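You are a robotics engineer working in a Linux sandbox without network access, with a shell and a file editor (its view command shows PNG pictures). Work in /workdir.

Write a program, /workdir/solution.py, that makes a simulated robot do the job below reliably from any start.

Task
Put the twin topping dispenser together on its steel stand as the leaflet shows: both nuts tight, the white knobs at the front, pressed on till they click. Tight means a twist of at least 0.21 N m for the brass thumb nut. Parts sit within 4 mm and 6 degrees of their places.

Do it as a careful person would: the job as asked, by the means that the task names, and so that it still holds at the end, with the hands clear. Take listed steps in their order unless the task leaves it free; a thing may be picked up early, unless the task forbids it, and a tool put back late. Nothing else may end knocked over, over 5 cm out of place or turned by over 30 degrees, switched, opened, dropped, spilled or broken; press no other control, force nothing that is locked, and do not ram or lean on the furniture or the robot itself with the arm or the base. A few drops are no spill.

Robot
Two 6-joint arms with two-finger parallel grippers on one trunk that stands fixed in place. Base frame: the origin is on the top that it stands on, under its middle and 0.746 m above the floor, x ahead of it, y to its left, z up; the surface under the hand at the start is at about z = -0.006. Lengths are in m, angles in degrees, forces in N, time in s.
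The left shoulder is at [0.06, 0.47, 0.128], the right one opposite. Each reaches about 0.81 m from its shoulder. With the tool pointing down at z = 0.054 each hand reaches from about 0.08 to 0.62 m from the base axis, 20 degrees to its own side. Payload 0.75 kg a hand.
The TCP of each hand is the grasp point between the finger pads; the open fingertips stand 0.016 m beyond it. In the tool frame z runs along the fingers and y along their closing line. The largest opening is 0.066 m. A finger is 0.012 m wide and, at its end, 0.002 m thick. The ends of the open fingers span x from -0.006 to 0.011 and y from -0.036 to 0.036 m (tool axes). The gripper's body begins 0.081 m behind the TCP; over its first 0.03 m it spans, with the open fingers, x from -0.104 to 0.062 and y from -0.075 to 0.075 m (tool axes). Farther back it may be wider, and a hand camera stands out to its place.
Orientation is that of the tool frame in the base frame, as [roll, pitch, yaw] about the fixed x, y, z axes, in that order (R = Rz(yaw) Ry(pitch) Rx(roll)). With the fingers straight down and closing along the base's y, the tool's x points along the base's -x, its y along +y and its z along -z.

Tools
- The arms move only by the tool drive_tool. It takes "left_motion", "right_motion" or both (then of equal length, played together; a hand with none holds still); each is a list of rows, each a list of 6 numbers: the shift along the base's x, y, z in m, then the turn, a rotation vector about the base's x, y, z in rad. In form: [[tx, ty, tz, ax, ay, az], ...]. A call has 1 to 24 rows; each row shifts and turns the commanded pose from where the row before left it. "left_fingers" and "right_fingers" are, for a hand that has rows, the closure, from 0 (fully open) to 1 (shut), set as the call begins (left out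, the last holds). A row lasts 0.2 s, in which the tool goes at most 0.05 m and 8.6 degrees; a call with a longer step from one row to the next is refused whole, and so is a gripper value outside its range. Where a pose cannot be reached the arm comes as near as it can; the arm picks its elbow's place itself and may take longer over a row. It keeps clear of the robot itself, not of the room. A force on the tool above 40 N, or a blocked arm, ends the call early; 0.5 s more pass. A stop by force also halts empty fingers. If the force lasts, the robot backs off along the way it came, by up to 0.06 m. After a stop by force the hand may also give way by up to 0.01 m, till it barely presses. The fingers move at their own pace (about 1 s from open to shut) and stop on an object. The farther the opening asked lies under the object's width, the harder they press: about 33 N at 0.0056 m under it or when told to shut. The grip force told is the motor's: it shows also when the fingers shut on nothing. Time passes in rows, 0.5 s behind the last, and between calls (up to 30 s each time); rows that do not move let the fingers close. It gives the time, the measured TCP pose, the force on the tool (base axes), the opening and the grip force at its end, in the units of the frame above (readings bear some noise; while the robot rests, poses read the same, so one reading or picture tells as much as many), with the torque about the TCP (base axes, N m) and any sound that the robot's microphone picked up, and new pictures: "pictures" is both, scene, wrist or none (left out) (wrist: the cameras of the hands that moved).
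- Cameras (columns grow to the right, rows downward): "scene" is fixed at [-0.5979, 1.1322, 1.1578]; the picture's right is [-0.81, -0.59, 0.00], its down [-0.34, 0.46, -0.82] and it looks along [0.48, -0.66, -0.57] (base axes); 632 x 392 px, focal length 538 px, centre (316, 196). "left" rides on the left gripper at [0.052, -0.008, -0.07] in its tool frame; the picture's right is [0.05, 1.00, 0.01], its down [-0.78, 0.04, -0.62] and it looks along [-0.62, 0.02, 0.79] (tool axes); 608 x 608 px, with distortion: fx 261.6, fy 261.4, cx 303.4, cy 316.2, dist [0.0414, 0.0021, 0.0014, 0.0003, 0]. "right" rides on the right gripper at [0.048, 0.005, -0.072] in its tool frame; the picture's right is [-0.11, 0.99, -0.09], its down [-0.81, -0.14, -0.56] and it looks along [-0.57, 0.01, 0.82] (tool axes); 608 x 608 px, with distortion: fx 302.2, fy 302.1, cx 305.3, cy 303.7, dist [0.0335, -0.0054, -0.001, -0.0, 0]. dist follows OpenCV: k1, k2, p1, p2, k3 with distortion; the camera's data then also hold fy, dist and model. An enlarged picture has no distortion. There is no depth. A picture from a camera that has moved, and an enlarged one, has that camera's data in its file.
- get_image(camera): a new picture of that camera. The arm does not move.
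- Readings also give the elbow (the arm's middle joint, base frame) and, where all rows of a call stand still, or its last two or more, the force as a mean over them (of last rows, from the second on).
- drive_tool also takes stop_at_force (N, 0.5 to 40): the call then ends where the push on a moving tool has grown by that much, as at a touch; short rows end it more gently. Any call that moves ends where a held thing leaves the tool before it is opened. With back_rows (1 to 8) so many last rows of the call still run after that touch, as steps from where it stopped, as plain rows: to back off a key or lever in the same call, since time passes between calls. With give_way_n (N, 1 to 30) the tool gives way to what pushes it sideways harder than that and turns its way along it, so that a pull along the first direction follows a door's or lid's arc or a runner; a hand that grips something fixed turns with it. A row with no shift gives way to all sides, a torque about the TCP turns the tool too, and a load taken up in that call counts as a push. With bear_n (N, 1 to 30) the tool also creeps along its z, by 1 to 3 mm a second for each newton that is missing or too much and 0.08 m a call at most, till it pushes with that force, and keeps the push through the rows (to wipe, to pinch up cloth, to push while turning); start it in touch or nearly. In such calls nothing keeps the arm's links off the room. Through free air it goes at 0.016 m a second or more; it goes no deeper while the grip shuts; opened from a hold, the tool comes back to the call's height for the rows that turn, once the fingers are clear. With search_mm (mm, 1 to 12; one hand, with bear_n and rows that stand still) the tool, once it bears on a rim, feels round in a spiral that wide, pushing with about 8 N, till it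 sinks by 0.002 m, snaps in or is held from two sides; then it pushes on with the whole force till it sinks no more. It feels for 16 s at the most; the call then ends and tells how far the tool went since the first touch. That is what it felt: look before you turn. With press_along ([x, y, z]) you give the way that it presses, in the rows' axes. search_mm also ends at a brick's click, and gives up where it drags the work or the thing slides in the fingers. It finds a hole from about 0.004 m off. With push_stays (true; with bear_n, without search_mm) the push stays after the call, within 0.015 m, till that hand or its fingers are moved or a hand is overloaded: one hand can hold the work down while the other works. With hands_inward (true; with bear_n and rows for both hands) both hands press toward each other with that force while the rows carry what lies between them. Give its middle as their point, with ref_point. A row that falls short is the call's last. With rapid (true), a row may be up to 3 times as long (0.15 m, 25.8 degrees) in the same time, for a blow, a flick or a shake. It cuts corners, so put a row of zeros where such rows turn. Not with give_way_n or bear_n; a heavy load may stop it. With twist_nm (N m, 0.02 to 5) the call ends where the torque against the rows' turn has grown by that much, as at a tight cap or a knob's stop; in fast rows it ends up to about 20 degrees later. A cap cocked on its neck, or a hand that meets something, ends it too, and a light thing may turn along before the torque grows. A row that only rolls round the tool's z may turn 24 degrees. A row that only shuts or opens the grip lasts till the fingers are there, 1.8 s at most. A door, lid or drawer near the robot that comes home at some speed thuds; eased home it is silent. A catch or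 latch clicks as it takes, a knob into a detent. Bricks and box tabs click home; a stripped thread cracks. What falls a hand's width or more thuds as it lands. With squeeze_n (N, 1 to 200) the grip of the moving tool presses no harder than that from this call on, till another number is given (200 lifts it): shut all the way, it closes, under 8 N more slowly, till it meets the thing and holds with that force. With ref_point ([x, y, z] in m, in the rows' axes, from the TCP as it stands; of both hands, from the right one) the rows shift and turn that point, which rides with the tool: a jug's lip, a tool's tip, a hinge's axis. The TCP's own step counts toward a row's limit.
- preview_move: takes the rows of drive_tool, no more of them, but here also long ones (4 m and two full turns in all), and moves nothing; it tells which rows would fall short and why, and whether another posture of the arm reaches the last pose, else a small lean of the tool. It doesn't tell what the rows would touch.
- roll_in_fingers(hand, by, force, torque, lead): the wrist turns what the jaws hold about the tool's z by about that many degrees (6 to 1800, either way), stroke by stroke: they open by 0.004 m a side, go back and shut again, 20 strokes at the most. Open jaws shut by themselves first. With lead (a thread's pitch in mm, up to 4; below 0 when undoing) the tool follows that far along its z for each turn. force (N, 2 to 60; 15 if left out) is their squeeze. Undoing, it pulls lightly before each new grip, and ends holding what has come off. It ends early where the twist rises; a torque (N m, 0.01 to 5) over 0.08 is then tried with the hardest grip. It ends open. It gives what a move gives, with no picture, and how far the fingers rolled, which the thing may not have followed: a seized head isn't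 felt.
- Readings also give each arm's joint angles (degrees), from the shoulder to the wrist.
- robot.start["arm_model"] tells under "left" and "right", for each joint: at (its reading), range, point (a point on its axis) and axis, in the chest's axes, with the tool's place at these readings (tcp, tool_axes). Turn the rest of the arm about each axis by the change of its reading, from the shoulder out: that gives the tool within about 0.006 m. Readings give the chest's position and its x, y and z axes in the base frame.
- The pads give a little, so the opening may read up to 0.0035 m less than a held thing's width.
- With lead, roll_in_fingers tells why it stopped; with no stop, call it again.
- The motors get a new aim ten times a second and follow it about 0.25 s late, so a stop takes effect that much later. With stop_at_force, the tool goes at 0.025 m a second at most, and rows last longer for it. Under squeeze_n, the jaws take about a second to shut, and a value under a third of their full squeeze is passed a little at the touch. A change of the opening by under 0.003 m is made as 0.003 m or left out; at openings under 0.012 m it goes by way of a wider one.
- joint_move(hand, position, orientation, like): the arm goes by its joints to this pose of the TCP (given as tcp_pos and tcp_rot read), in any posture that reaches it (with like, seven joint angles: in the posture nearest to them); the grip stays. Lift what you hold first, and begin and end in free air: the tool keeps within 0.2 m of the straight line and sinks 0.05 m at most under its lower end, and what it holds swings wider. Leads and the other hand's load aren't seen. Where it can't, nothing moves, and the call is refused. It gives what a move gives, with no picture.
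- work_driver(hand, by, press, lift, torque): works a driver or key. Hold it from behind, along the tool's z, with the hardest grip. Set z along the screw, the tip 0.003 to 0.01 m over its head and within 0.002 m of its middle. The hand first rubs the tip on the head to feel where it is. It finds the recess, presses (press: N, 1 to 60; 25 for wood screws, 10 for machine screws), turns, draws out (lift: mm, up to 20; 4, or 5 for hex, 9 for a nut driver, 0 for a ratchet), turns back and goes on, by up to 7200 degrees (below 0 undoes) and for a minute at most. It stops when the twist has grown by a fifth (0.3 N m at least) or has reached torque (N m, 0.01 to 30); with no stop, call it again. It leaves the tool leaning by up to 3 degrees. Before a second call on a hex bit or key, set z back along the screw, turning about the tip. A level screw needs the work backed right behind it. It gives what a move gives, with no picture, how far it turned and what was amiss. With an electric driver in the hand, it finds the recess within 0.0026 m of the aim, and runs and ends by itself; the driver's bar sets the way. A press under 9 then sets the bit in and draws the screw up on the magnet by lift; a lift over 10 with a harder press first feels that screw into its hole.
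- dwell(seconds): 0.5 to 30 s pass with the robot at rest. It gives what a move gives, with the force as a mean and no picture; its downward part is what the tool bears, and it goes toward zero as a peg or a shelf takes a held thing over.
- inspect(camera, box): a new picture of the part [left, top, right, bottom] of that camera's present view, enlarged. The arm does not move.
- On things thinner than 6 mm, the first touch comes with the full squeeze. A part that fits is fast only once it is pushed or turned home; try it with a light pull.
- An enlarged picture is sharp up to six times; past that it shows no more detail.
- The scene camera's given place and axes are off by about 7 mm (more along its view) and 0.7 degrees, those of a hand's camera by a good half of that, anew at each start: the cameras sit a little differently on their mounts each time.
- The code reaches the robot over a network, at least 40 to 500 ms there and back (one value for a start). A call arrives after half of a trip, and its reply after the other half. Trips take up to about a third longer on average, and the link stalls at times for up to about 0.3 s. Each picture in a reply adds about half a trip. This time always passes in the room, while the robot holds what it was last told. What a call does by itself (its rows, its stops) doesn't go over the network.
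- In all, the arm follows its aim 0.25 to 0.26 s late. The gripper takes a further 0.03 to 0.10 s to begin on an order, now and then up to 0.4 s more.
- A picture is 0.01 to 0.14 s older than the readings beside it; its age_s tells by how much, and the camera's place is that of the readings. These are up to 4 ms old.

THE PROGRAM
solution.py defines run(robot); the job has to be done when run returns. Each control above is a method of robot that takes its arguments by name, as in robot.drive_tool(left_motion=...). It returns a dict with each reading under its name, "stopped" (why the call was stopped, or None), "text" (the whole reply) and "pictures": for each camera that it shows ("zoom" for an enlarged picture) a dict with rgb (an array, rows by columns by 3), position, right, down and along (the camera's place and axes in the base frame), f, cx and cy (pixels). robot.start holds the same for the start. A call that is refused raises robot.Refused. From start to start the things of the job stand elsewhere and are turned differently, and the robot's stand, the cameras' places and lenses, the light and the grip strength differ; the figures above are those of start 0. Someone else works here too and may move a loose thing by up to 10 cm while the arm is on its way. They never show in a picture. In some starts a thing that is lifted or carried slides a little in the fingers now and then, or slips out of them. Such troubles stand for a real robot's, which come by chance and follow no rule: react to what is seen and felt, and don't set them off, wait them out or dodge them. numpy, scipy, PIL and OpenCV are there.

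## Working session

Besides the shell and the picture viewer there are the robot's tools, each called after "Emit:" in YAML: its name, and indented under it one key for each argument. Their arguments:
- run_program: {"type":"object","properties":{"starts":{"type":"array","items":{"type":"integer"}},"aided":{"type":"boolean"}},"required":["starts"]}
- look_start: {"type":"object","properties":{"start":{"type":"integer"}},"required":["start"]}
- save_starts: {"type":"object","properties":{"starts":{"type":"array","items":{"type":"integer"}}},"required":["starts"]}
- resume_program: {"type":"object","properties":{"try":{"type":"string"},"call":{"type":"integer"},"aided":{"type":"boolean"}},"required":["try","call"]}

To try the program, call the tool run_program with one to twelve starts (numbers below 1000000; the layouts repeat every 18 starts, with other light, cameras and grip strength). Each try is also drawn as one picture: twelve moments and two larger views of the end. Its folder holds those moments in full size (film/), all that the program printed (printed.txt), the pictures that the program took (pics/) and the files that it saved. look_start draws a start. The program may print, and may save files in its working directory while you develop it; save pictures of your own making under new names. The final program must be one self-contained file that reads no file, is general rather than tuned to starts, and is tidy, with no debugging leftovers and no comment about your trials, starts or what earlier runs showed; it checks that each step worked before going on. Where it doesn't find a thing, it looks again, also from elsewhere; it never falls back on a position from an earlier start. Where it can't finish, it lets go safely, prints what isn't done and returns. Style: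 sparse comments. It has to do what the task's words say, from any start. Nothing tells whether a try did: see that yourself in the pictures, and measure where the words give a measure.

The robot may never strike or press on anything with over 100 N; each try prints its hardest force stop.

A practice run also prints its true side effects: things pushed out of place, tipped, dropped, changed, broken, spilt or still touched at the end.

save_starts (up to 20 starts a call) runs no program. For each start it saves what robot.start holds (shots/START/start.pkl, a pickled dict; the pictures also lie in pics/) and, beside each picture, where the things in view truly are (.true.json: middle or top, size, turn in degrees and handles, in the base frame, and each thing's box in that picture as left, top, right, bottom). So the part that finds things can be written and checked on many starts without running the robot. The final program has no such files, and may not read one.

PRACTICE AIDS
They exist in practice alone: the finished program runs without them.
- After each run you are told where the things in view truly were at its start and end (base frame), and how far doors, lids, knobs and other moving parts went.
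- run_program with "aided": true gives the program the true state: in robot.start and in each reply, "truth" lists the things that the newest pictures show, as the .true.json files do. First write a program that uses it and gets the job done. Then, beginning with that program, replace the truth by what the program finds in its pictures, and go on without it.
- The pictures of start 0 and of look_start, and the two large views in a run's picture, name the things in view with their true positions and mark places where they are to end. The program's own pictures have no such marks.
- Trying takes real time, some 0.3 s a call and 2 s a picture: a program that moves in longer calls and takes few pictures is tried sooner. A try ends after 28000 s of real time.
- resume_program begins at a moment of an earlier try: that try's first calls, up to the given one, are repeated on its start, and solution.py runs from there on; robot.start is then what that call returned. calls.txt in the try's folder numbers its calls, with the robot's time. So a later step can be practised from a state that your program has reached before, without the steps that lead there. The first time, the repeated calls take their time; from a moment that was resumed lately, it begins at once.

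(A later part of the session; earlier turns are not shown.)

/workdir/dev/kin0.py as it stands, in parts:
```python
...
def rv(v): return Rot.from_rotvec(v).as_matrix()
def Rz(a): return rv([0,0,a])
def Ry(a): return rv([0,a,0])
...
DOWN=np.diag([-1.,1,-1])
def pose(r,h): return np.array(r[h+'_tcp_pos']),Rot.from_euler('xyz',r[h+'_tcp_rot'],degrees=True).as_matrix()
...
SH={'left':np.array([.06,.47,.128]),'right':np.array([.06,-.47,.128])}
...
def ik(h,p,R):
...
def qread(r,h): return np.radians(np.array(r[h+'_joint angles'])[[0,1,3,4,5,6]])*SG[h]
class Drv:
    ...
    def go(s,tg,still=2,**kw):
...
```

View /tmp/m.png

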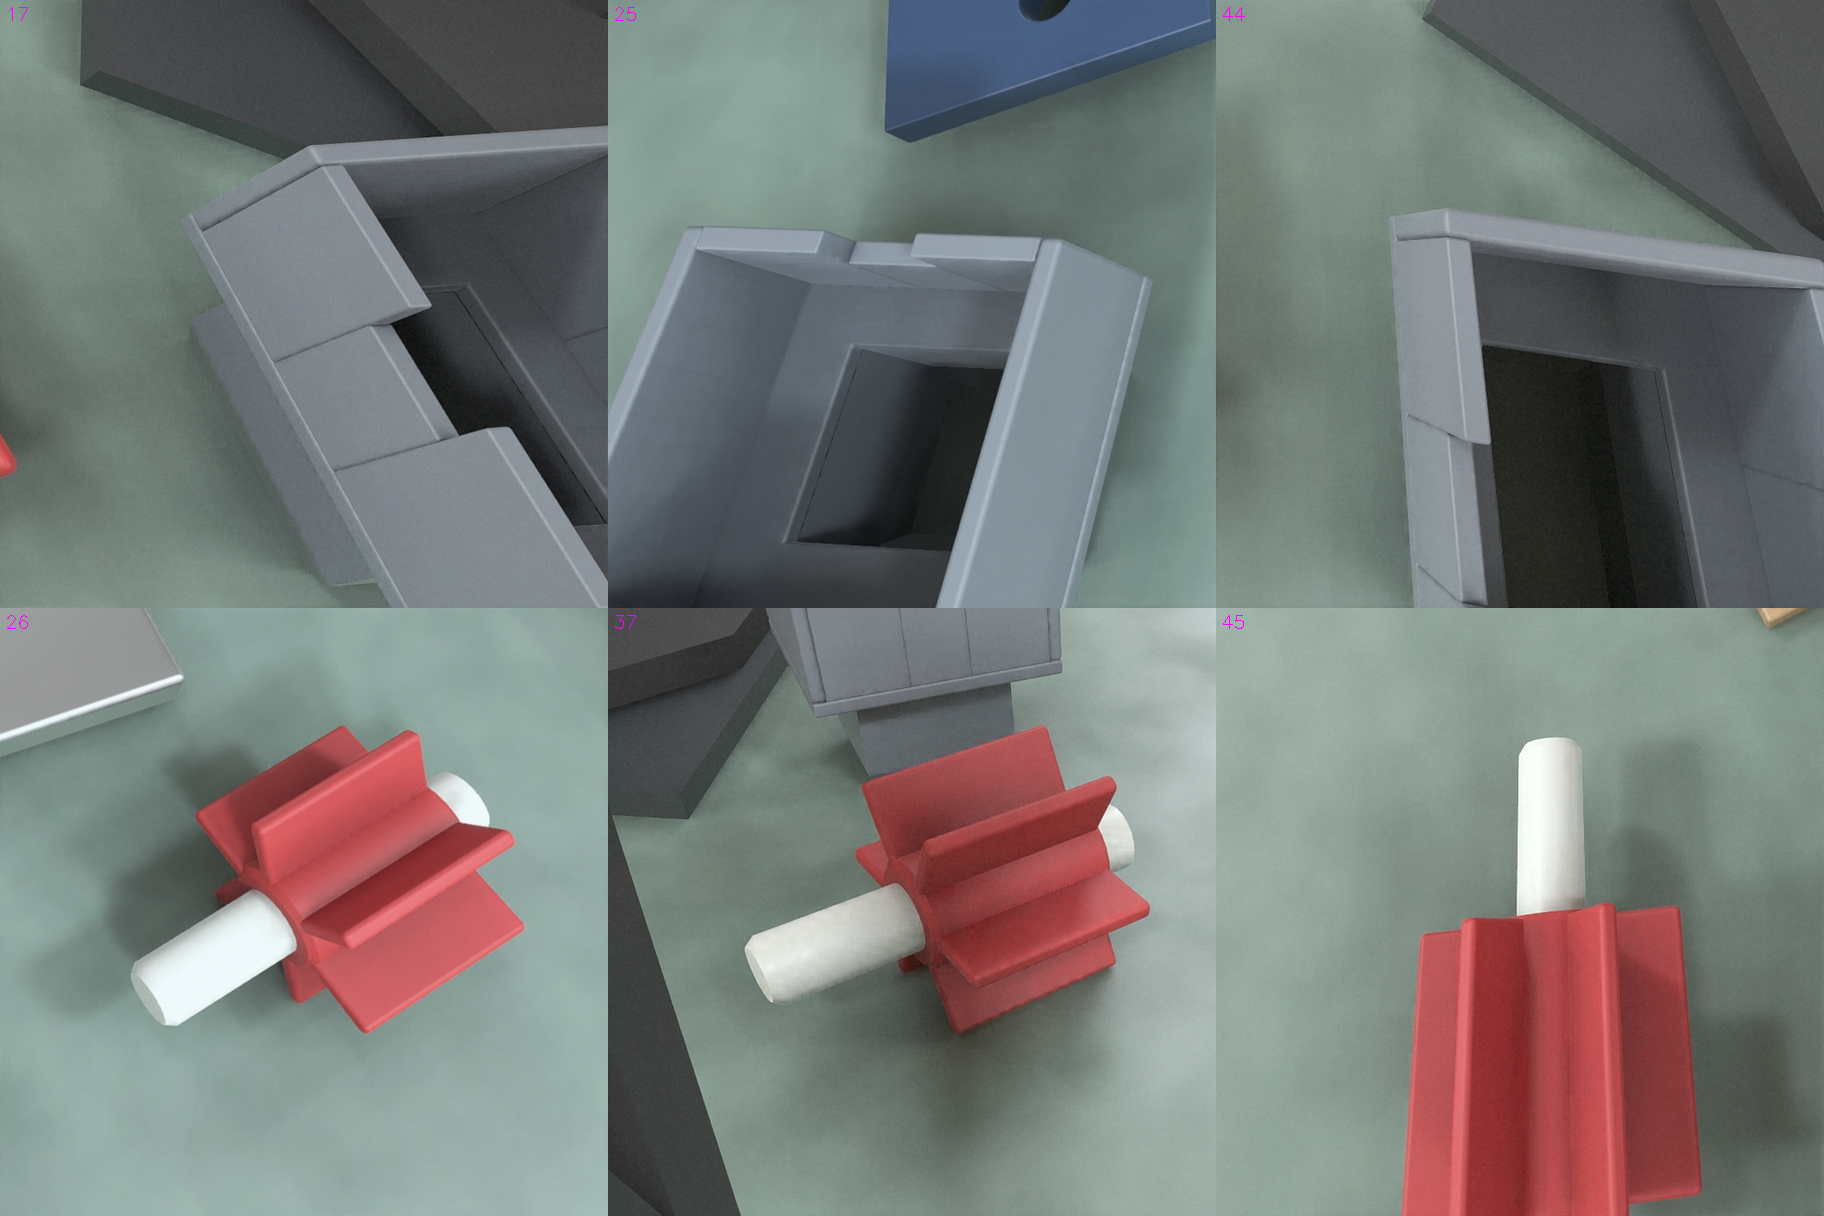

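View /tmp/m2.png

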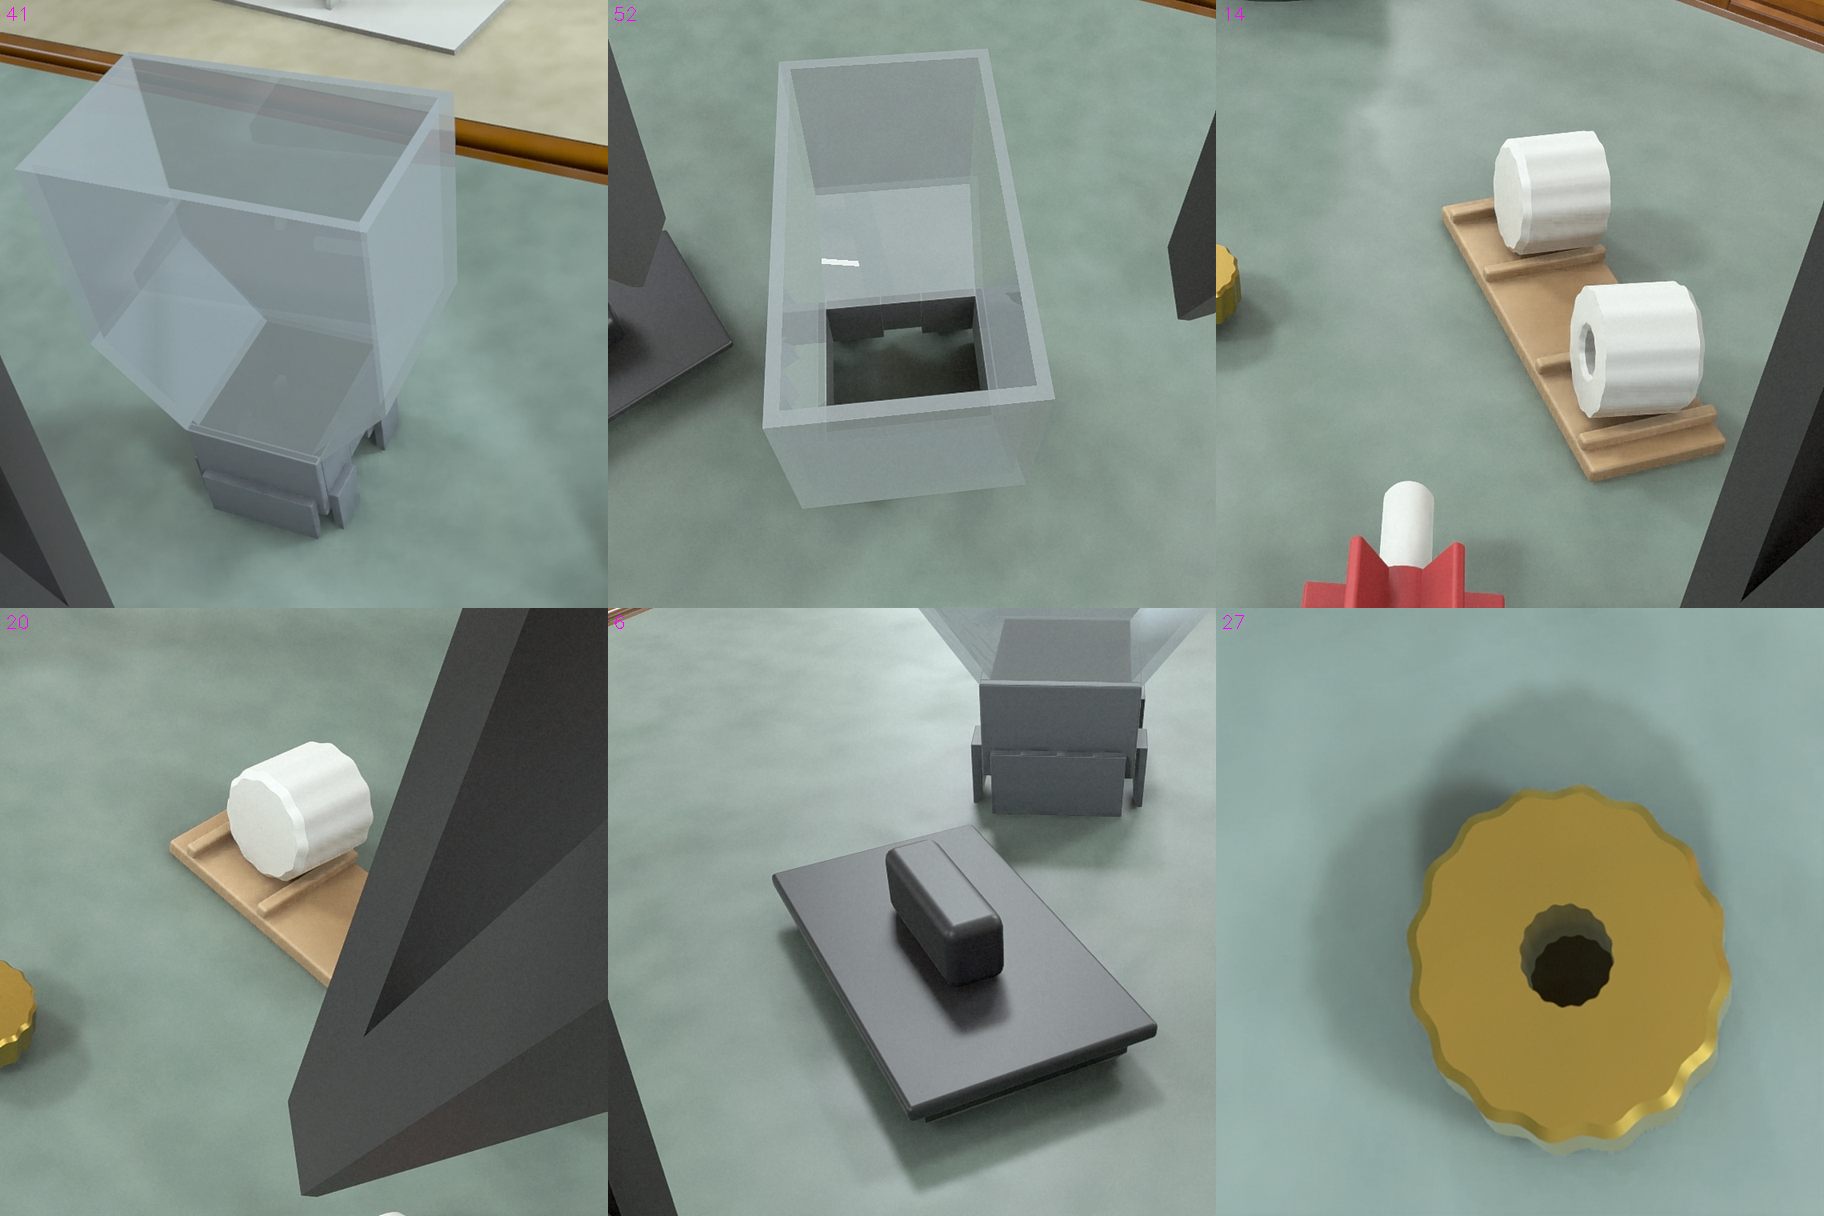

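```bash
cd /workdir; cat > /tmp/ortho.py <<'E'
import pickle,sys,numpy as np,cv2
st,log=pickle.load(open('runs/003_start0/log.pkl','rb'))
def proj(p,X):
    R=np.array([p['right'],p['down'],p['along']]); c=(X-p['position'])@R.T
    z=np.maximum(c[...,2],1e-3); x=c[...,0]/z;y=c[...,1]/z; k=p['dist']; r2=np.minimum(x*x+y*y,5); g=1+k[0]*r2+k[1]*r2*r2
    return p['cx']+p['f']*(x*g+2*k[2]*x*y+k[3]*(r2+2*x*x)),p['cy']+p['fy']*(y*g+k[2]*(r2+2*y*y)+2*k[3]*x*y)
xs=np.arange(.7,-.1,-.002);ys=np.arange(.6,-.6,-.002);X=np.stack(list(np.meshgrid(xs,ys,indexing='ij'))+[np.full((len(xs),len(ys)),-.006)],-1)
ims=[]
for i,h in [(0,'left'),(0,'right'),(1,'left'),(1,'right'),(2,'left'),(2,'right')]:
    p=log[i][1]['pictures'][h]; u,v=proj(p,X)
    g=np.log(p['rgb'].astype(np.float32).mean(2)+5)
    o=cv2.remap(g,u.astype(np.float32),v.astype(np.float32),cv2.INTER_LINEAR)
    b=cv2.GaussianBlur(o,(0,0),.8)-cv2.GaussianBlur(o,(0,0),3)
    ims.append(np.clip(128+b*4000,0,255).astype(np.uint8))
cv2.imwrite('/tmp/m.png',np.vstack([np.hstack(ims[j:j+2]) for j in (0,2,4)]))
E
python3 /tmp/ortho.py
```

```text
(no output)
```

View /tmp/m.png

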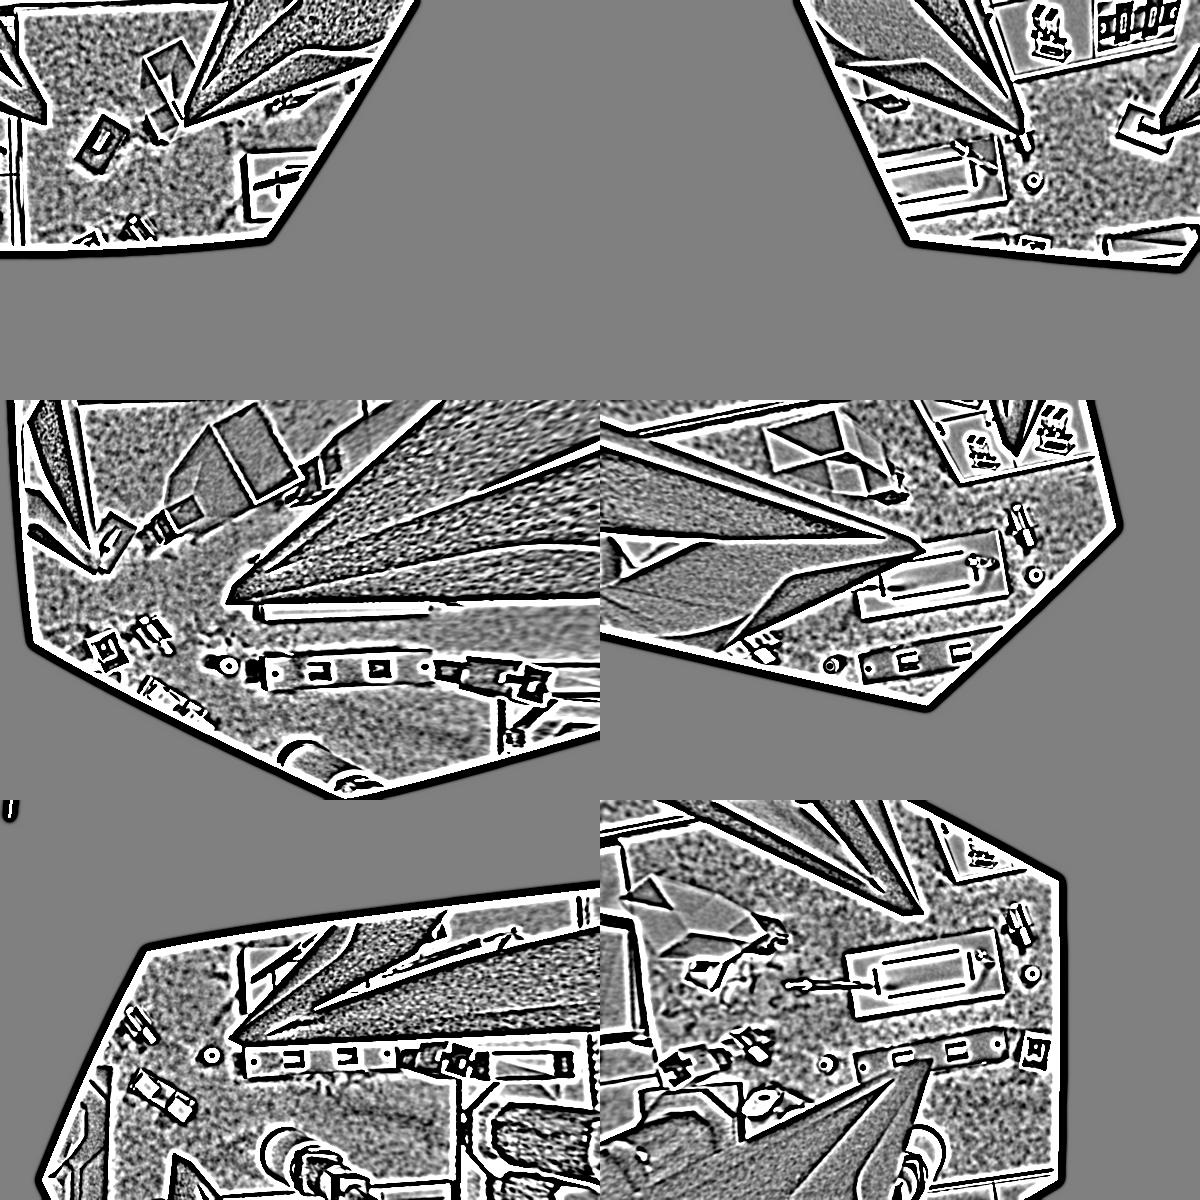

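```bash
cd /workdir; cat > dev/texba.py <<'E'
import pickle,sys,numpy as np,cv2,time
from kin0 import *
import scipy.sparse as sp
class Cam:
    def __init__(s,p):
        s.pic=p; s.R=np.array([p['right'],p['down'],p['along']]).T; u,_,v=np.linalg.svd(s.R); s.R=u@v; s.t=np.array(p['position']); s.R0=s.R.copy(); s.t0=s.t.copy()
        s.k=np.array(p.get('dist',np.zeros(5)),float); s.K=np.array([[p['f'],0,p['cx']-.5],[0,p.get('fy',p['f']),p['cy']-.5],[0,0,1]])
        s.g=np.log(p['rgb'].astype(np.float32).mean(2)+5)
    def proj(s,X):
        c=(X-s.t)@s.R; z=np.maximum(c[...,2],1e-3); x=c[...,0]/z;y=c[...,1]/z; k=s.k; r2=np.minimum(x*x+y*y,5); g=1+k[0]*r2+k[1]*r2*r2
        return np.stack([s.K[0,2]+s.K[0,0]*(x*g+2*k[2]*x*y+k[3]*(r2+2*x*x)),s.K[1,2]+s.K[1,1]*(y*g+k[2]*(r2+2*y*y)+2*k[3]*x*y)],-1)
Z=-.006; S=.002
xs=np.arange(.75,-.15,-S);ys=np.arange(.62,-.62,-S)
def ortho(c):
    X=np.stack(list(np.meshgrid(xs,ys,indexing='ij'))+[np.full((len(xs),len(ys)),Z)],-1)
    uv=c.proj(X).astype(np.float32)
    d=np.linalg.norm(X-c.t,axis=-1); h=c.t[2]-Z
    o=cv2.remap(cv2.GaussianBlur(c.g,(0,0),max(.3,.45*S*c.K[0,0]/h)),uv[...,0],uv[...,1],cv2.INTER_LINEAR)
    rgb=cv2.remap(cv2.blur(c.pic['rgb'],(3,3)),uv[...,0],uv[...,1],cv2.INTER_LINEAR).astype(float)
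    b=cv2.GaussianBlur(o,(0,0),.7)-cv2.GaussianBlur(o,(0,0),2.5)
    ok=(rgb[...,1]>rgb[...,0]*1.06+2)&(rgb[...,1]>60)&(np.abs(b)<.06)&(h/d>.4)&(d<.7)
    ok=cv2.erode(ok.astype(np.uint8),np.ones((5,5)))
    return (b*ok).astype(np.float32),ok
def match(cams,rad,thr):
    O=[ortho(c) for c in cams]; W=11
    F=np.array([cv2.blur(o[1].astype(np.float32),(2*W+1,2*W+1))[::16,::16] for o in O]); M=[]
    rng=np.random.default_rng(0)
    for a in range(3,F.shape[1]-3):
      for b in range(3,F.shape[2]-3):
        ids=np.where(F[:,a,b]>.9)[0]; y,x=a*16,b*16
        for i in ids:
          for j in rng.permutation(ids)[:4]:
            if i==j: continue
            T=O[i][0][y-W:y+W+1,x-W:x+W+1]; I=O[j][0][y-W-rad:y+W+rad+1,x-W-rad:x+W+rad+1]
            r=cv2.matchTemplate(I,T,cv2.TM_CCOEFF_NORMED); _,m,_,(u,v)=cv2.minMaxLoc(r)
            if m<thr or m>.9999 or min(u,v)<1 or max(u,v)>2*rad-1: continue
            du=.5*(r[v,u-1]-r[v,u+1])/(r[v,u-1]-2*m+r[v,u+1]); dv=.5*(r[v-1,u]-r[v+1,u])/(r[v-1,u]-2*m+r[v+1,u])
            A=np.array([xs[y],ys[x],Z]); B=A-S*np.array([v+dv-rad,u+du-rad,0])
            M.append(np.r_[i,j,(A-cams[i].t)@cams[i].R,(B-cams[j].t)@cams[j].R,m])
    return np.array(M)
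def skew(v):
    K=np.zeros(v.shape[:-1]+(3,3)); K[...,0,1]=-v[...,2];K[...,0,2]=v[...,1];K[...,1,2]=-v[...,0]; return K-np.swapaxes(K,-1,-2)
def ba(cams,M,sigs):
    n=len(cams); N=len(M)
    for sig in sigs:
        Rs=np.array([c.R for c in cams]); ts=np.array([c.t for c in cams]); res=0; J=0
        for k,sg in ((0,1),(1,-1)):
            i=M[:,k].astype(int); d=np.einsum('nab,nb->na',Rs[i],M[:,2+3*k:5+3*k]); d*=((Z-ts[i,2])/d[:,2])[:,None]
            res=res+sg*(ts[i]+d)[:,:2]
            P=np.zeros((N,2,3));P[:,0,0]=P[:,1,1]=1;P[:,:,2]=-d[:,:2]/d[:,2:]
            Jk=sg*np.concatenate([P,-P@skew(d)],2)
            J=J+sp.csr_matrix((Jk.ravel(),(np.repeat(np.arange(2*N),6),(np.repeat(i,2)[:,None]*6+np.arange(6)).ravel())),(2*N,6*n))
        e=np.linalg.norm(res,axis=1); w=np.repeat(1/(1+(e/sig)**2)**2/.0005**2,2)
        H=(J.T@sp.diags(w)@J).toarray(); g=J.T@(w*res.ravel())
        pw=np.tile([1/.02**2]*3+[1/.2**2]*3,n); pe=np.concatenate([np.r_[c.t-c.t0,Rot.from_matrix(c.R@c.R0.T).as_rotvec()] for c in cams])
        zz=np.tile([0,0,1,0,0,0.],n)/n
        dx=-np.linalg.solve(H+np.diag(pw)+np.outer(zz,zz)*1e12,g+pw*pe+zz*(zz@pe)*1e12).reshape(n,6)
        for c,d in zip(cams,dx): c.t=c.t+d[:3]; c.R=rv(d[3:])@c.R
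    print(N,'median err mm',np.median(e)*1e3,'inl',(e<.001).mean())
    return np.bincount(M[e<.001,:2].astype(int).ravel(),minlength=n)
def solve(cams):
    for rad,thr,sigs in ((22,.7,[.05,.02,.01,.005,.003,.002]),(16,.7,[.02,.01,.003,.002,.001]),(4,.7,[.002,.001,.001])):
        t=time.time(); M=match(cams,rad,thr); cnt=ba(cams,M,sigs); print(time.time()-t)
    return cnt
if __name__=='__main__':
    st,log=pickle.load(open(sys.argv[1]+'/log.pkl','rb')); Z=float(sys.argv[2])
    cams=[];meta=[]
    for cmd,r in log:
        for h in SH: cams.append(Cam(r['pictures'][h])); meta.append((h,{k:v for k,v in r.items() if k!='pictures'},cmd[h]))
    if len(sys.argv)>3:
        for h,t,pic,r in pickle.load(open(sys.argv[3]+'/log.pkl','rb')):
            if t is None: cams.append(Cam(pic)); meta.append((h,r,None))
    cnt=solve(cams)
    pickle.dump([(m,c.R,c.t,c.R0,c.t0,n) for m,c,n in zip(meta,cams,cnt)],open(sys.argv[1]+'/ba.pkl','wb'))
    for h in SH:
        for m,c,n in list(zip(meta,cams,cnt))[:30]:
            if m[0]==h:
                R=pose(m[1],h)[1]; w=np.degrees(Rot.from_matrix(c.R@c.R0.T).as_rotvec())
                print(h,n,((c.t-c.t0)*1e3).round(1),w.round(2),(w@R).round(2))
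E
cd dev; python3 texba.py ../runs/003_start0 -0.006 ../runs/004_start0
```

```text
14547 median err mm 0.3935579064787488 inl 0.9078160445452671
4.965919733047485
17384 median err mm 0.3537156284222494 inl 0.9205016106764842
3.5073139667510986
17335 median err mm 0.3423298291378985 inl 0.9267378136717623
7.32176947593689
left 458 [ 1.6 -4.6 -2.3] [-0.67 -1.75  2.31] [ 0.7  -1.72 -2.32]
left 316 [ 1.3 -4.1 -3.3] [ 0.59 -0.9   2.89] [-0.66 -1.94 -2.3 ]
left 295 [-2.6 -9.7 -2. ] [-1.4  -0.89  2.39] [-1.37 -1.02 -2.36]
left 419 [ -1.5 -10.9  -1.8] [-1.71 -1.09  1.74] [-1.21 -0.9  -2.2 ]
left 203 [ 3.5 -5.3 -2.5] [-0.72 -0.36  2.96] [-0.31 -2.03 -2.27]
left 113 [ 3.3 -5.4 -1.9] [-0.68 -0.65  2.98] [ 0.08 -2.14 -2.28]
left 155 [-1.6 -4.7 -0.6] [-0.94 -0.73  2.64] [-1.43 -0.94 -2.33]
left 126 [ 0.5 -2.1  1. ] [-1.38 -0.97  2.49] [ 0.14 -1.92 -2.31]
left 398 [-0.7 -8.2 -0.6] [-2.25 -0.31  1.47] [ 1.05 -1.28 -2.13]
left 469 [ 0.1 -1.1 -1.8] [-1.18 -1.21  2.43] [ 1.82 -0.39 -2.3 ]
left 310 [-1.4  0.8 -3.4] [ 0.64 -0.96  2.92] [ 1.62 -1.41 -2.29]
left 394 [ 0.3 -1.1 -1.2] [-0.44 -1.65  2.55] [ 1.68 -1.15 -2.3 ]
left 520 [-1.5 -1.7 -0.3] [-1.28 -1.42  2.14] [ 1.74 -0.01 -2.27]
left 251 [-0.1 -3.   0.8] [-2.06  0.06  1.73] [ 1.52 -0.32 -2.21]
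left 418 [ 0.2 -3.5 -0.4] [-1.32 -1.47  2.14] [ 1.74 -0.49 -2.29]
right 343 [ 1.5 11.1  0.1] [ 1.43 -0.21 -4.47] [-1.43 -0.2   4.47]
right 232 [-3.4  6.   0.5] [ 1.44  0.38 -4.53] [-0.99 -1.16  4.52]
right 404 [-1.9 -0.9 -1. ] [ 1.33  0.2  -4.28] [-0.18 -1.56  4.2 ]
right 319 [-2.4  3.5  1.9] [ 1.48  2.02 -4.31] [-1.62 -0.24  4.71]
right 365 [ 4.6 11.1  1.9] [ 0.91  0.6  -4.46] [-1.31 -0.02  4.4 ]
right 395 [4.1 9.4 3.2] [ 0.77  1.38 -4.24] [-1.31  0.28  4.33]
right 114 [ 6.6 11.9 -1.4] [-0.65 -1.47 -3.96] [-0.98  0.83  4.08]
right 267 [-2.7  6.4  0.2] [ 1.16 -0.1  -4.44] [-1.14 -0.89  4.35]
right 108 [-3.7  4.2 -3.2] [ 3.85  0.86 -3.75] [-1.52 -0.73  5.18]
right 399 [-2.2  1.7 -0.4] [ 0.86  0.6  -4.33] [-0.39 -1.42  4.2 ]
right 262 [-4.   0.3 -3.2] [ 3.77  0.94 -3.99] [-0.57 -1.4   5.36]
right 175 [-0.4 11.4  0.1] [ 1.52 -0.44 -4.64] [-1.38 -0.64  4.66]
right 127 [ 4.8 12.8  0.5] [ 2.01 -1.1  -4.42] [-1.02  1.04  4.76]
right 308 [1.  8.5 2.9] [ 1.62  1.41 -4.39] [-1.39  0.49  4.66]
right 558 [-2.1  5.3  0.5] [ 1.09 -0.4  -4.48] [-1.23 -0.96  4.36]
```

```bash
cd /workdir/dev; cat > fitkin.py <<'E'
from kin0 import *
import sys
from scipy.optimize import least_squares
np.set_printoptions(suppress=True,linewidth=200,precision=2)
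D=[d for d in pickle.load(open(sys.argv[1]+'/ba.pkl','rb')) if d[5]>100]
def chain(h,q):
    R0=Rz(q[0]);R1=R0@Ry(q[1]); e=SH[h]+R1@[.0595,0,.3]; R2=R1@Ry(q[2]); w=e+R2@[0,0,.3]
    R3=R2@Rz(q[3]);R=R3@Ry(q[4])@Rz(q[5])
    return np.array([SH[h],SH[h],e,w,w,w]),np.array([[0,0,1],R0[:,1],R0[:,1],R2[:,2],R3[:,1],R[:,2]]),w+R[:,2]*.1997,R
def grav(h,q):
    P,A,p,R=chain(h,q); out=[]
    for c,n in ((P[2],2),(P[3],3),(P[3]+R[:,2]*.1,6),(P[3]+R[:,0]*.1,6)):
        t=np.einsum('ij,ij->i',np.cross(c-(P if n<6 else P[3]),[0,0,-1])+0*P,A); t[n:]=0; out.append(t)
    return np.array(out)
E=[]
for (h,r,cmd),R,t,R0,t0,n in D:
    p,Rt=pose(r,h); q=qread(r,h); P,A,_,_=chain(h,q)
    J=np.r_[np.cross(A,t0-P).T,A.T]
    e=np.r_[t-t0,Rot.from_matrix(R@R0.T).as_rotvec()]
    E.append((h,q,J,e,Rt,t0,grav(h,q),(ik(h,*cmd)-q) if cmd is not None else np.zeros(6)))
def fit(feat,name,show=False):
    rows=[];b=[];W=np.r_[[1e3]*3,[57.3*4]*3]
    for h,q,J,e,Rt,t0,G,dq in E:
        F=np.hstack([np.kron(np.eye(2),Rt),J]+[J[:,j:j+1]*v for j,v in feat(q,G,dq)]); Zr=0*F
        g=np.zeros((6,5)); g[:3,:3]=np.eye(3); g[:3,3]=np.cross([0,0,1],t0); g[5,3]=1; g[:3,4]=t0
        rows.append(W[:,None]*np.hstack([g,F,Zr] if h=='left' else [g,Zr,F])); b.append(W*e)
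    A=np.vstack(rows);b=np.concatenate(b); x=np.linalg.solve(A.T@A+np.eye(A.shape[1])*10,A.T@b); r=(b-A@x).reshape(-1,6)/[1,1,1,4,4,4]
    print(name,'rms',r.std(0)); n=(len(x)-5)//2; print('  gauge',x[:5]*[1e3,1e3,1e3,57.3,100])
    for y in (x[5:5+n],x[5+n:]): print('  mount',y[:3]*1e3,y[3:6]*57.3,'off',y[6:12]*57.3,'f',y[12:]*57.3)
    return r
fit(lambda q,G,d:[],'offsets')
g=lambda q,G,d:[(1,G[0,1]),(1,G[1,1]),(2,G[1,2]),(3,G[2,3]),(4,G[2,4])]
r=fit(g,'grav')
fit(lambda q,G,d:g(q,G,d)+[(j,np.tanh(d[j]*500)) for j in range(6)],'grav+dir')
fit(lambda q,G,d:g(q,G,d)+[(j,np.tanh(G[2,j]*100)) for j in (3,4)]+[(5,G[3,5])],'grav+play')
fit(lambda q,G,d:g(q,G,d)+[(j,q[j]) for j in range(6)],'grav+gain')
fit(lambda q,G,d:g(q,G,d)+[(j,f(q[j])) for j in range(6) for f in (np.sin,np.cos)],'grav+ecc')
E
python3 fitkin.py ../runs/003_start0
```

```text
offsets rms [0.36 0.32 0.39 0.07 0.06 0.04]
  gauge [ 2.7  -2.18 -0.36  0.66 -1.05]
  mount [-2.69 -0.12 -3.94] [ 0.12 -0.22 -3.14] off [-0.22  0.01  0.11  0.03 -1.74  1.28] f []
  mount [ 4.17  2.34 -3.4 ] [ 0.01 -0.1   0.01] off [-0.6  -0.08 -0.16  1.26 -0.53  4.8 ] f []
grav rms [0.35 0.32 0.38 0.07 0.06 0.04]
  gauge [ 2.7  -2.06 -0.38  0.67 -1.05]
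  mount [-2.68 -0.12 -3.97] [ 0.12 -0.22 -3.14] off [-0.24  0.31  0.2   0.03 -1.75  1.27] f [ 0.76 -0.94 -0.39 -0.93 -0.17]
  mount [ 4.22  1.75 -3.39] [-0.   -0.1  -0.69] off [-0.62 -0.27 -0.11  1.26 -0.52  5.48] f [-0.23  0.51 -0.11  0.71 -0.27]
grav+dir rms [0.35 0.31 0.38 0.07 0.06 0.04]
  gauge [ 2.7  -2.04 -0.39  0.67 -1.05]
  mount [-2.75 -0.27 -3.97] [ 0.12 -0.22 -3.29] off [-0.24  0.28  0.19  0.03 -1.75  1.42] f [ 0.66 -0.83 -0.36 -0.94 -0.2  -0.01 -0.01  0.   -0.    0.01 -0.  ]
  mount [ 4.23  1.77 -3.38] [ 0.   -0.1  -0.63] off [-0.62 -0.3  -0.09  1.26 -0.52  5.43] f [-0.37  0.6  -0.18  0.74 -0.32 -0.    0.02 -0.01 -0.   -0.01 -0.  ]
grav+play rms [0.35 0.31 0.38 0.07 0.06 0.04]
  gauge [ 2.71 -2.06 -0.42  0.67 -1.06]
  mount [-2.69 -0.19 -3.96] [ 0.12 -0.22 -3.2 ] off [-0.24  0.35  0.16  0.03 -1.74  1.33] f [ 0.88 -1.06 -0.27 -0.44  0.02 -0.02 -0.01 -0.31]
  mount [ 4.22  1.77 -3.41] [-0.   -0.1  -0.66] off [-0.62 -0.26 -0.12  1.26 -0.52  5.46] f [-0.19  0.47 -0.07  0.61 -0.12  0.   -0.01 -0.03]
grav+gain rms [0.34 0.32 0.37 0.07 0.06 0.04]
  gauge [ 2.64 -2.13 -0.55  0.66 -1.01]
  mount [-2.68 -0.01 -3.94] [ 0.12 -0.22 -2.99] off [-0.23  0.12  0.47  0.03 -1.56  1.1 ] f [-0.62 -0.27 -0.63 -1.73 -1.01  0.02  0.14 -0.11 -0.07 -0.11 -0.01]
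  mount [ 4.15  2.07 -3.49] [ 0.   -0.1  -0.32] off [-0.56 -0.48  0.21  1.26 -0.33  5.13] f [-0.7   1.19 -0.68  0.63 -1.42 -0.06 -0.14 -0.09 -0.01 -0.13 -0.01]
grav+ecc rms [0.33 0.32 0.37 0.07 0.06 0.04]
  gauge [ 2.63 -2.12 -0.56  0.66 -1.01]
  mount [-2.68 -0.06 -3.95] [ 0.12 -0.22 -3.03] off [-0.18  0.15  0.29  0.04 -1.53  1.16] f [-0.02 -0.21 -0.72 -1.04 -1.13  0.06 -0.04 -0.04 -0.08  0.03  0.11 -0.01 -0.   -0.21  0.12 -0.02 -0.02]
  mount [ 4.13  2.21 -3.54] [ 0.   -0.1  -0.17] off [-0.75 -0.69  0.27  1.24 -0.8   4.98] f [-0.13  1.49 -0.5  -0.07 -1.68  0.04  0.17 -0.45  0.06 -0.26  0.13 -0.07  0.02  0.26  0.13 -0.01  0.01]
```

```bash
cd /workdir
cat > /tmp/v.py <<'E'
import pickle,sys,numpy as np,cv2
o=pickle.load(open('runs/004_start0/log.pkl','rb'))
def M(ids,c,f,g=.75):
    ims=[]
    for i in ids:
        im=(255*(o[i][2]['rgb'][::-1,::-1,::-1]/255.)**g).astype(np.uint8).copy(); cv2.putText(im,str(i),(5,20),0,.6,(255,0,255)); ims.append(im)
    cv2.imwrite(f,np.vstack([np.hstack(ims[j:j+c]) for j in range(0,len(ims),c)]))
M([28,42,31,34,48,55],3,'/tmp/m.png')
E
python3 /tmp/v.py
```

```text
(no output)
```

View /tmp/m.png

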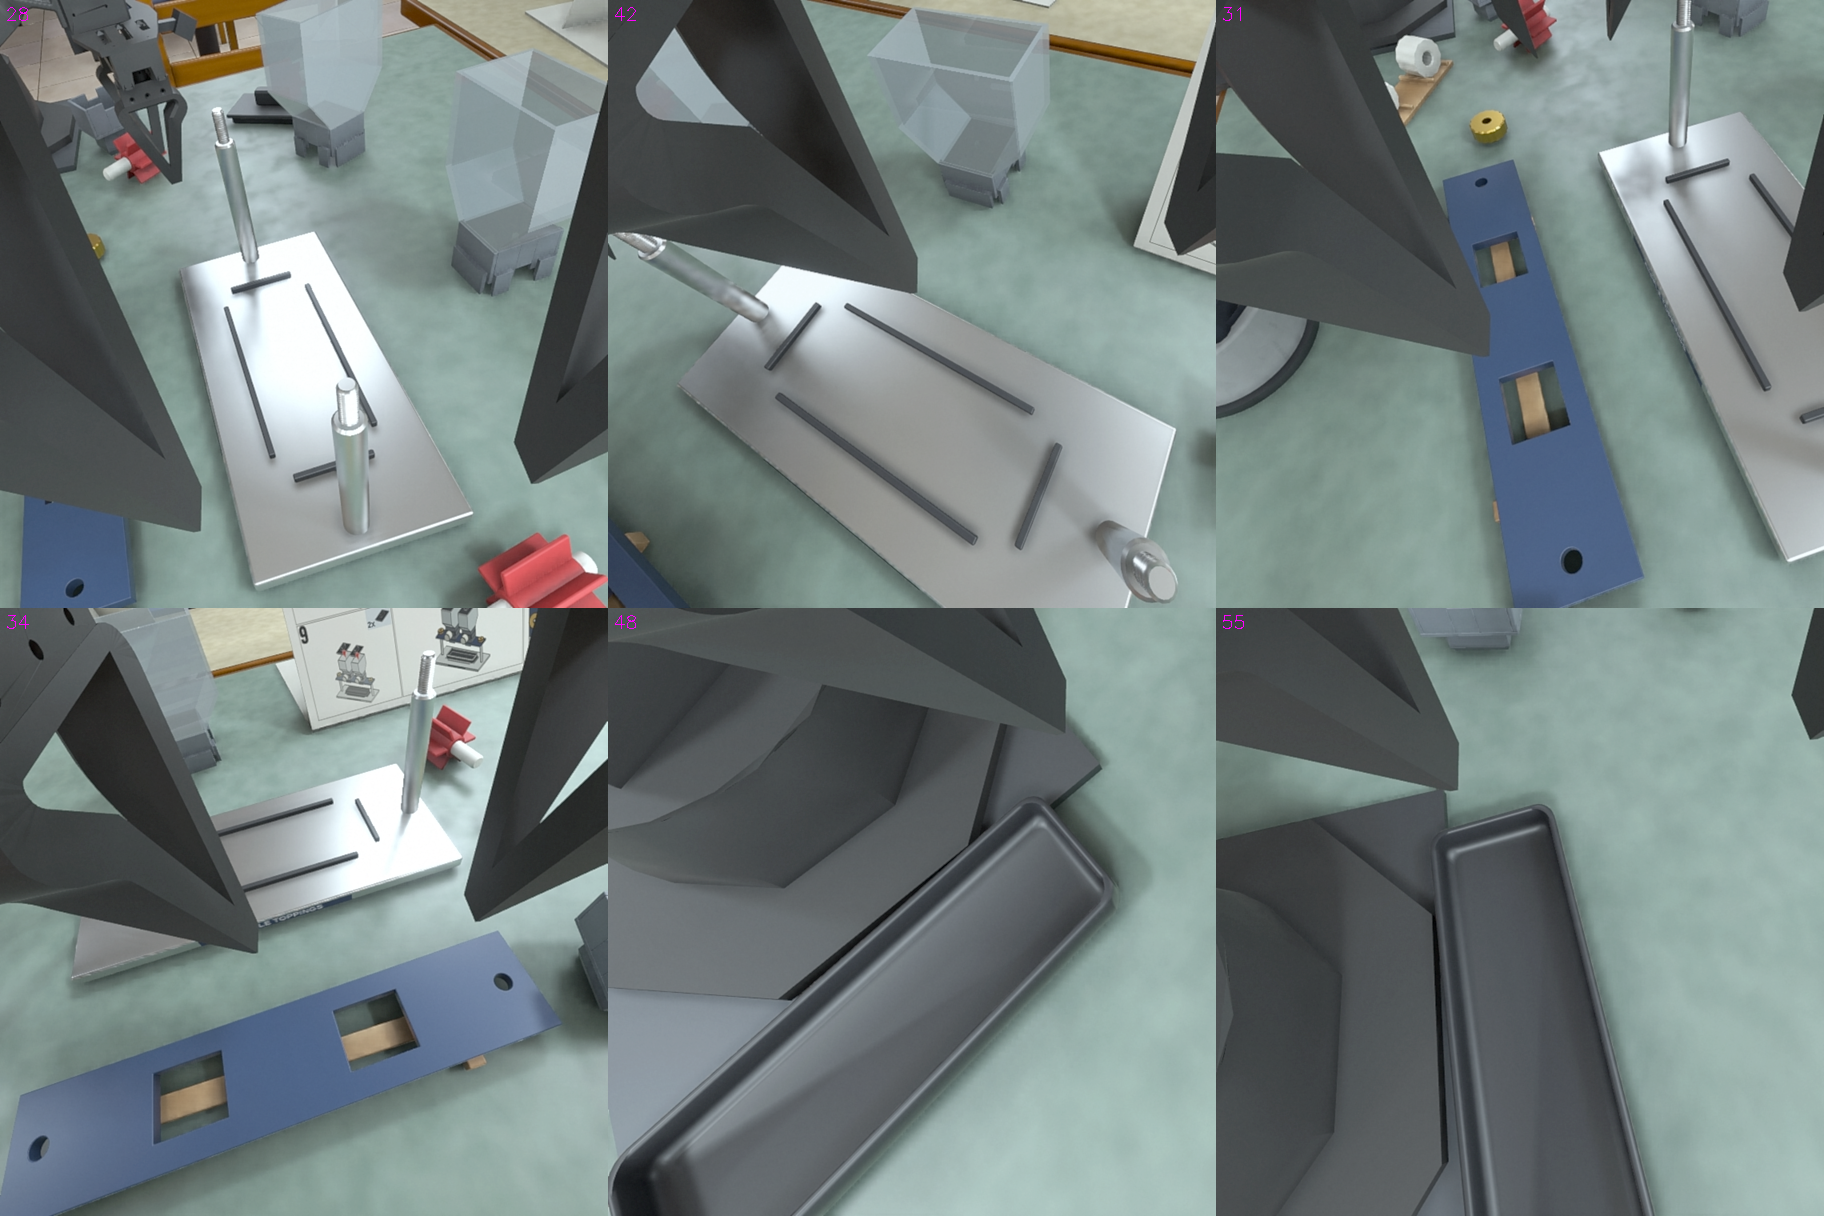

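```bash
cd /workdir; cat > solution.py <<'E'
import sys; sys.path.insert(0,'/workdir/dev')
from kin0 import *
import time
np.set_printoptions(suppress=True,linewidth=200,precision=2)
def run(robot):
    d=Drv(robot); h='right'
    def err(r,T):
        p,R=pose(r,h); return p-T[0],Rot.from_matrix(R@T[1].T).as_rotvec()
    def show(tag,r,T):
        e,w=err(r,T); print(tag,r['time'],e*1e3,np.degrees(w),'dq',np.degrees(ik(h,*d.cmd[h])-ik(h,*pose(r,h))),r.get(h+'_mean force'))
    A=(np.array([.33,-.12,.19]),Rz(1.57)@Ry(-.3)@DOWN); B=(np.array([.3,-.4,.1]),DOWN)
    t=time.time()
    for T in (A,B):
        r=d.go({h:T},still=0); show('go',r,T)
        for i in range(2): r=robot.dwell(seconds=.5+i*2); show('dw',r,T)
        for i in range(7):
            e,w=err(r,T); p,R=d.cmd[h]
            r=d.go({h:(p-e,rv(-w)@R)},still=0); show('it',r,T)
    r=d.go({h:A},still=2)
    for ax in (0,2):
        for s in [1]*5+[-1]*8:
            p,R=d.cmd[h]; r=d.go({h:(p+np.eye(3)[ax]*.001*s,R)},still=0); show(f'ax{ax} {s:+d}',r,A)
    print(time.time()-t)
E
```

```text
(no output)
```

Emit:
run_program:
  starts: [0]

```text
start 0: the program ran to its end; ended at 54 s after 47 calls; force stops 0; side effects: none; picture: runs/005_start0/film.png
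truly, at the start (base frame, m): spill dish middle [0.198, -0.482, 0.005], turned -87.0 degrees; dispenser bridge middle [0.199, -0.047, 0.009], turned 95.0 degrees; topping chute middle [0.219, 0.401, 0.023], turned -151.0 degrees; paddle wheel middle [0.246, 0.307, 0.016], turned -50.0 degrees; topping hopper middle [0.464, 0.275, 0.061], turned -59.0 degrees; hopper lid middle [0.421, 0.395, 0.009], turned 61.0 degrees; topping chute middle [0.201, -0.253, 0.023], turned 165.0 degrees; paddle wheel middle [0.437, -0.245, 0.016], turned -74.0 degrees; topping hopper middle [0.549, 0.019, 0.061], turned -171.0 degrees; hopper lid middle [0.424, -0.492, 0.009], turned -27.0 degrees; brass thumb nut middle [0.196, 0.168, 0.002], turned -92.0 degrees; paddle knob middle [0.133, 0.293, 0.018], turned -130.0 degrees; brass thumb nut middle [0.342, -0.26, 0.002], turned -88.0 degrees; paddle knob middle [0.091, 0.229, 0.017], turned 55.0 degrees; knob rest middle [0.114, 0.259, -0.001], turned -119.0 degrees
truly, at the end (base frame, m): spill dish middle [0.198, -0.482, 0.005], turned -87.0 degrees; dispenser bridge middle [0.199, -0.047, 0.009], turned 95.0 degrees; topping chute middle [0.219, 0.401, 0.023], turned -151.0 degrees; paddle wheel middle [0.246, 0.307, 0.016], turned -50.0 degrees; topping hopper middle [0.464, 0.275, 0.061], turned -59.0 degrees; hopper lid middle [0.421, 0.395, 0.009], turned 61.0 degrees; topping chute middle [0.201, -0.253, 0.023], turned 165.0 degrees; paddle wheel middle [0.437, -0.245, 0.016], turned -74.0 degrees; topping hopper middle [0.549, 0.019, 0.061], turned -171.0 degrees; hopper lid middle [0.424, -0.492, 0.009], turned -27.0 degrees; brass thumb nut middle [0.196, 0.168, 0.002], turned -92.0 degrees; paddle knob middle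 [0.133, 0.293, 0.018], turned -130.0 degrees; brass thumb nut middle [0.342, -0.26, 0.002], turned -88.0 degrees; paddle knob middle [0.091, 0.229, 0.017], turned 55.0 degrees; dispenser stand middle [0.359, -0.047, 0.061], turned -85.0 degrees; bridge rest middle [0.197, -0.054, -0.001], turned -86.0 degrees
7] None
ax0 +1 31.7 [-1.2 -2.9 -3.8] [-0.29  0.67 -0.15] dq [ 0.18  0.2  -0.94 -0.32  0.06  0.09] None
ax0 +1 32.6 [-0.3 -2.5 -3.8] [-0.29  0.67 -0.05] dq [ 0.14  0.14 -0.87 -0.33  0.03  0.14] None
ax0 +1 33.5 [ 0.7 -3.3 -3.8] [-0.29  0.67 -0.15] dq [ 0.21  0.27 -1.04 -0.32  0.08  0.12] None
ax0 +1 34.4 [ 1.8 -2.5 -3.8] [-0.29  0.67 -0.05] dq [ 0.15  0.13 -0.85 -0.33  0.02  0.15] None
ax0 +1 35.2 [ 3.4 -2.8 -3.9] [-0.29  0.67 -0.15] dq [ 0.23  0.11 -0.84 -0.32  0.04  0.14] None
ax0 -1 36.2 [ 3.4 -2.8 -3.9] [-0.29  0.67 -0.15] dq [ 0.34 -0.02 -0.66 -0.34 -0.03  0.23] None
ax0 -1 37.1 [ 3.4 -2.9 -3.9] [-0.29  0.67 -0.15] dq [ 0.45 -0.14 -0.51 -0.36 -0.09  0.34] None
ax0 -1 38.0 [ 2.8 -2.7 -3.9] [-0.29  0.67 -0.05] dq [ 0.48 -0.23 -0.38 -0.39 -0.15  0.47] None
ax0 -1 38.8 [ 2.8 -2.7 -3.9] [-0.29  0.67 -0.05] dq [ 0.59 -0.36 -0.21 -0.41 -0.22  0.57] None
ax0 -1 39.7 [ 1.6 -2.4 -4.4] [-0.39  0.77 -0.02] dq [ 0.54 -0.48 -0.13 -0.4  -0.31  0.53] None
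ax0 -1 40.6 [ 0.2 -2.  -5.1] [-0.48  0.96 -0.06] dq [ 0.49 -0.62 -0.06 -0.45 -0.42  0.42] None
ax0 -1 41.5 [-0.1 -2.2 -6.2] [-0.58  1.05 -0.03] dq [ 0.59 -0.8  -0.02 -0.48 -0.45  0.55] None
ax0 -1 42.4 [-1.9 -1.9 -7.7] [-0.68  1.15 -0.01] dq [ 0.49 -0.87 -0.2  -0.48 -0.32  0.49] None
ax2 +1 43.3 [-2.  -1.9 -7.8] [-0.68  1.15 -0.01] dq [ 0.47 -0.88 -0.4  -0.49 -0.12  0.53] None
ax2 +1 44.2 [-2.  -1.9 -7.8] [-0.68  1.15 -0.01] dq [ 0.47 -0.9  -0.56 -0.5   0.06  0.57] None
ax2 +1 45.1 [-2.6 -2.2 -8. ] [-0.78  1.34 -0.05] dq [ 0.47 -0.93 -0.73 -0.57  0.07  0.53] None
ax2 +1 46.0 [-3.  -2.6 -8.1] [-0.98  1.44 -0.02] dq [ 0.44 -0.98 -0.84 -0.5   0.02  0.51] None
ax2 +1 46.9 [-3.1 -2.8 -8.3] [-1.08  1.54  0.  ] dq [ 0.45 -1.06 -0.96 -0.51  0.06  0.56] None
ax2 -1 47.8 [-3.1 -2.8 -8.2] [-1.08  1.54  0.  ] dq [ 0.45 -1.03 -0.78 -0.5  -0.14  0.51] None
ax2 -1 48.7 [-3.1 -2.8 -8.2] [-1.08  1.54  0.  ] dq [ 0.45 -1.01 -0.61 -0.49 -0.32  0.47] None
ax2 -1 49.6 [-3.1 -2.8 -8.2] [-1.08  1.54 -0.1 ] dq [ 0.45 -0.98 -0.47 -0.45 -0.47  0.32] None
ax2 -1 50.5 [-2.8 -2.5 -8.2] [-0.98  1.54 -0.09] dq [ 0.48 -0.99 -0.28 -0.52 -0.58  0.34] None
ax2 -1 51.3 [-2.2 -2.  -7.7] [-0.68  1.25 -0.18] dq [ 0.48 -0.83 -0.25 -0.51 -0.34  0.31] None
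ax2 -1 52.2 [-2.  -1.7 -8.3] [-0.68  1.25 -0.18] dq [ 0.47 -0.89 -0.09 -0.5  -0.43  0.28] None
ax2 -1 53.1 [-2.1 -1.9 -9.2] [-0.68  1.25 -0.18] dq [ 0.48 -0.85 -0.13 -0.51 -0.44  0.29] None
ax2 -1 54.0 [ -2.2  -2.2 -10.5] [-0.78  1.25 -0.28] dq [ 0.46 -0.84 -0.18 -0.41 -0.44  0.15] None
26.908012628555298
```

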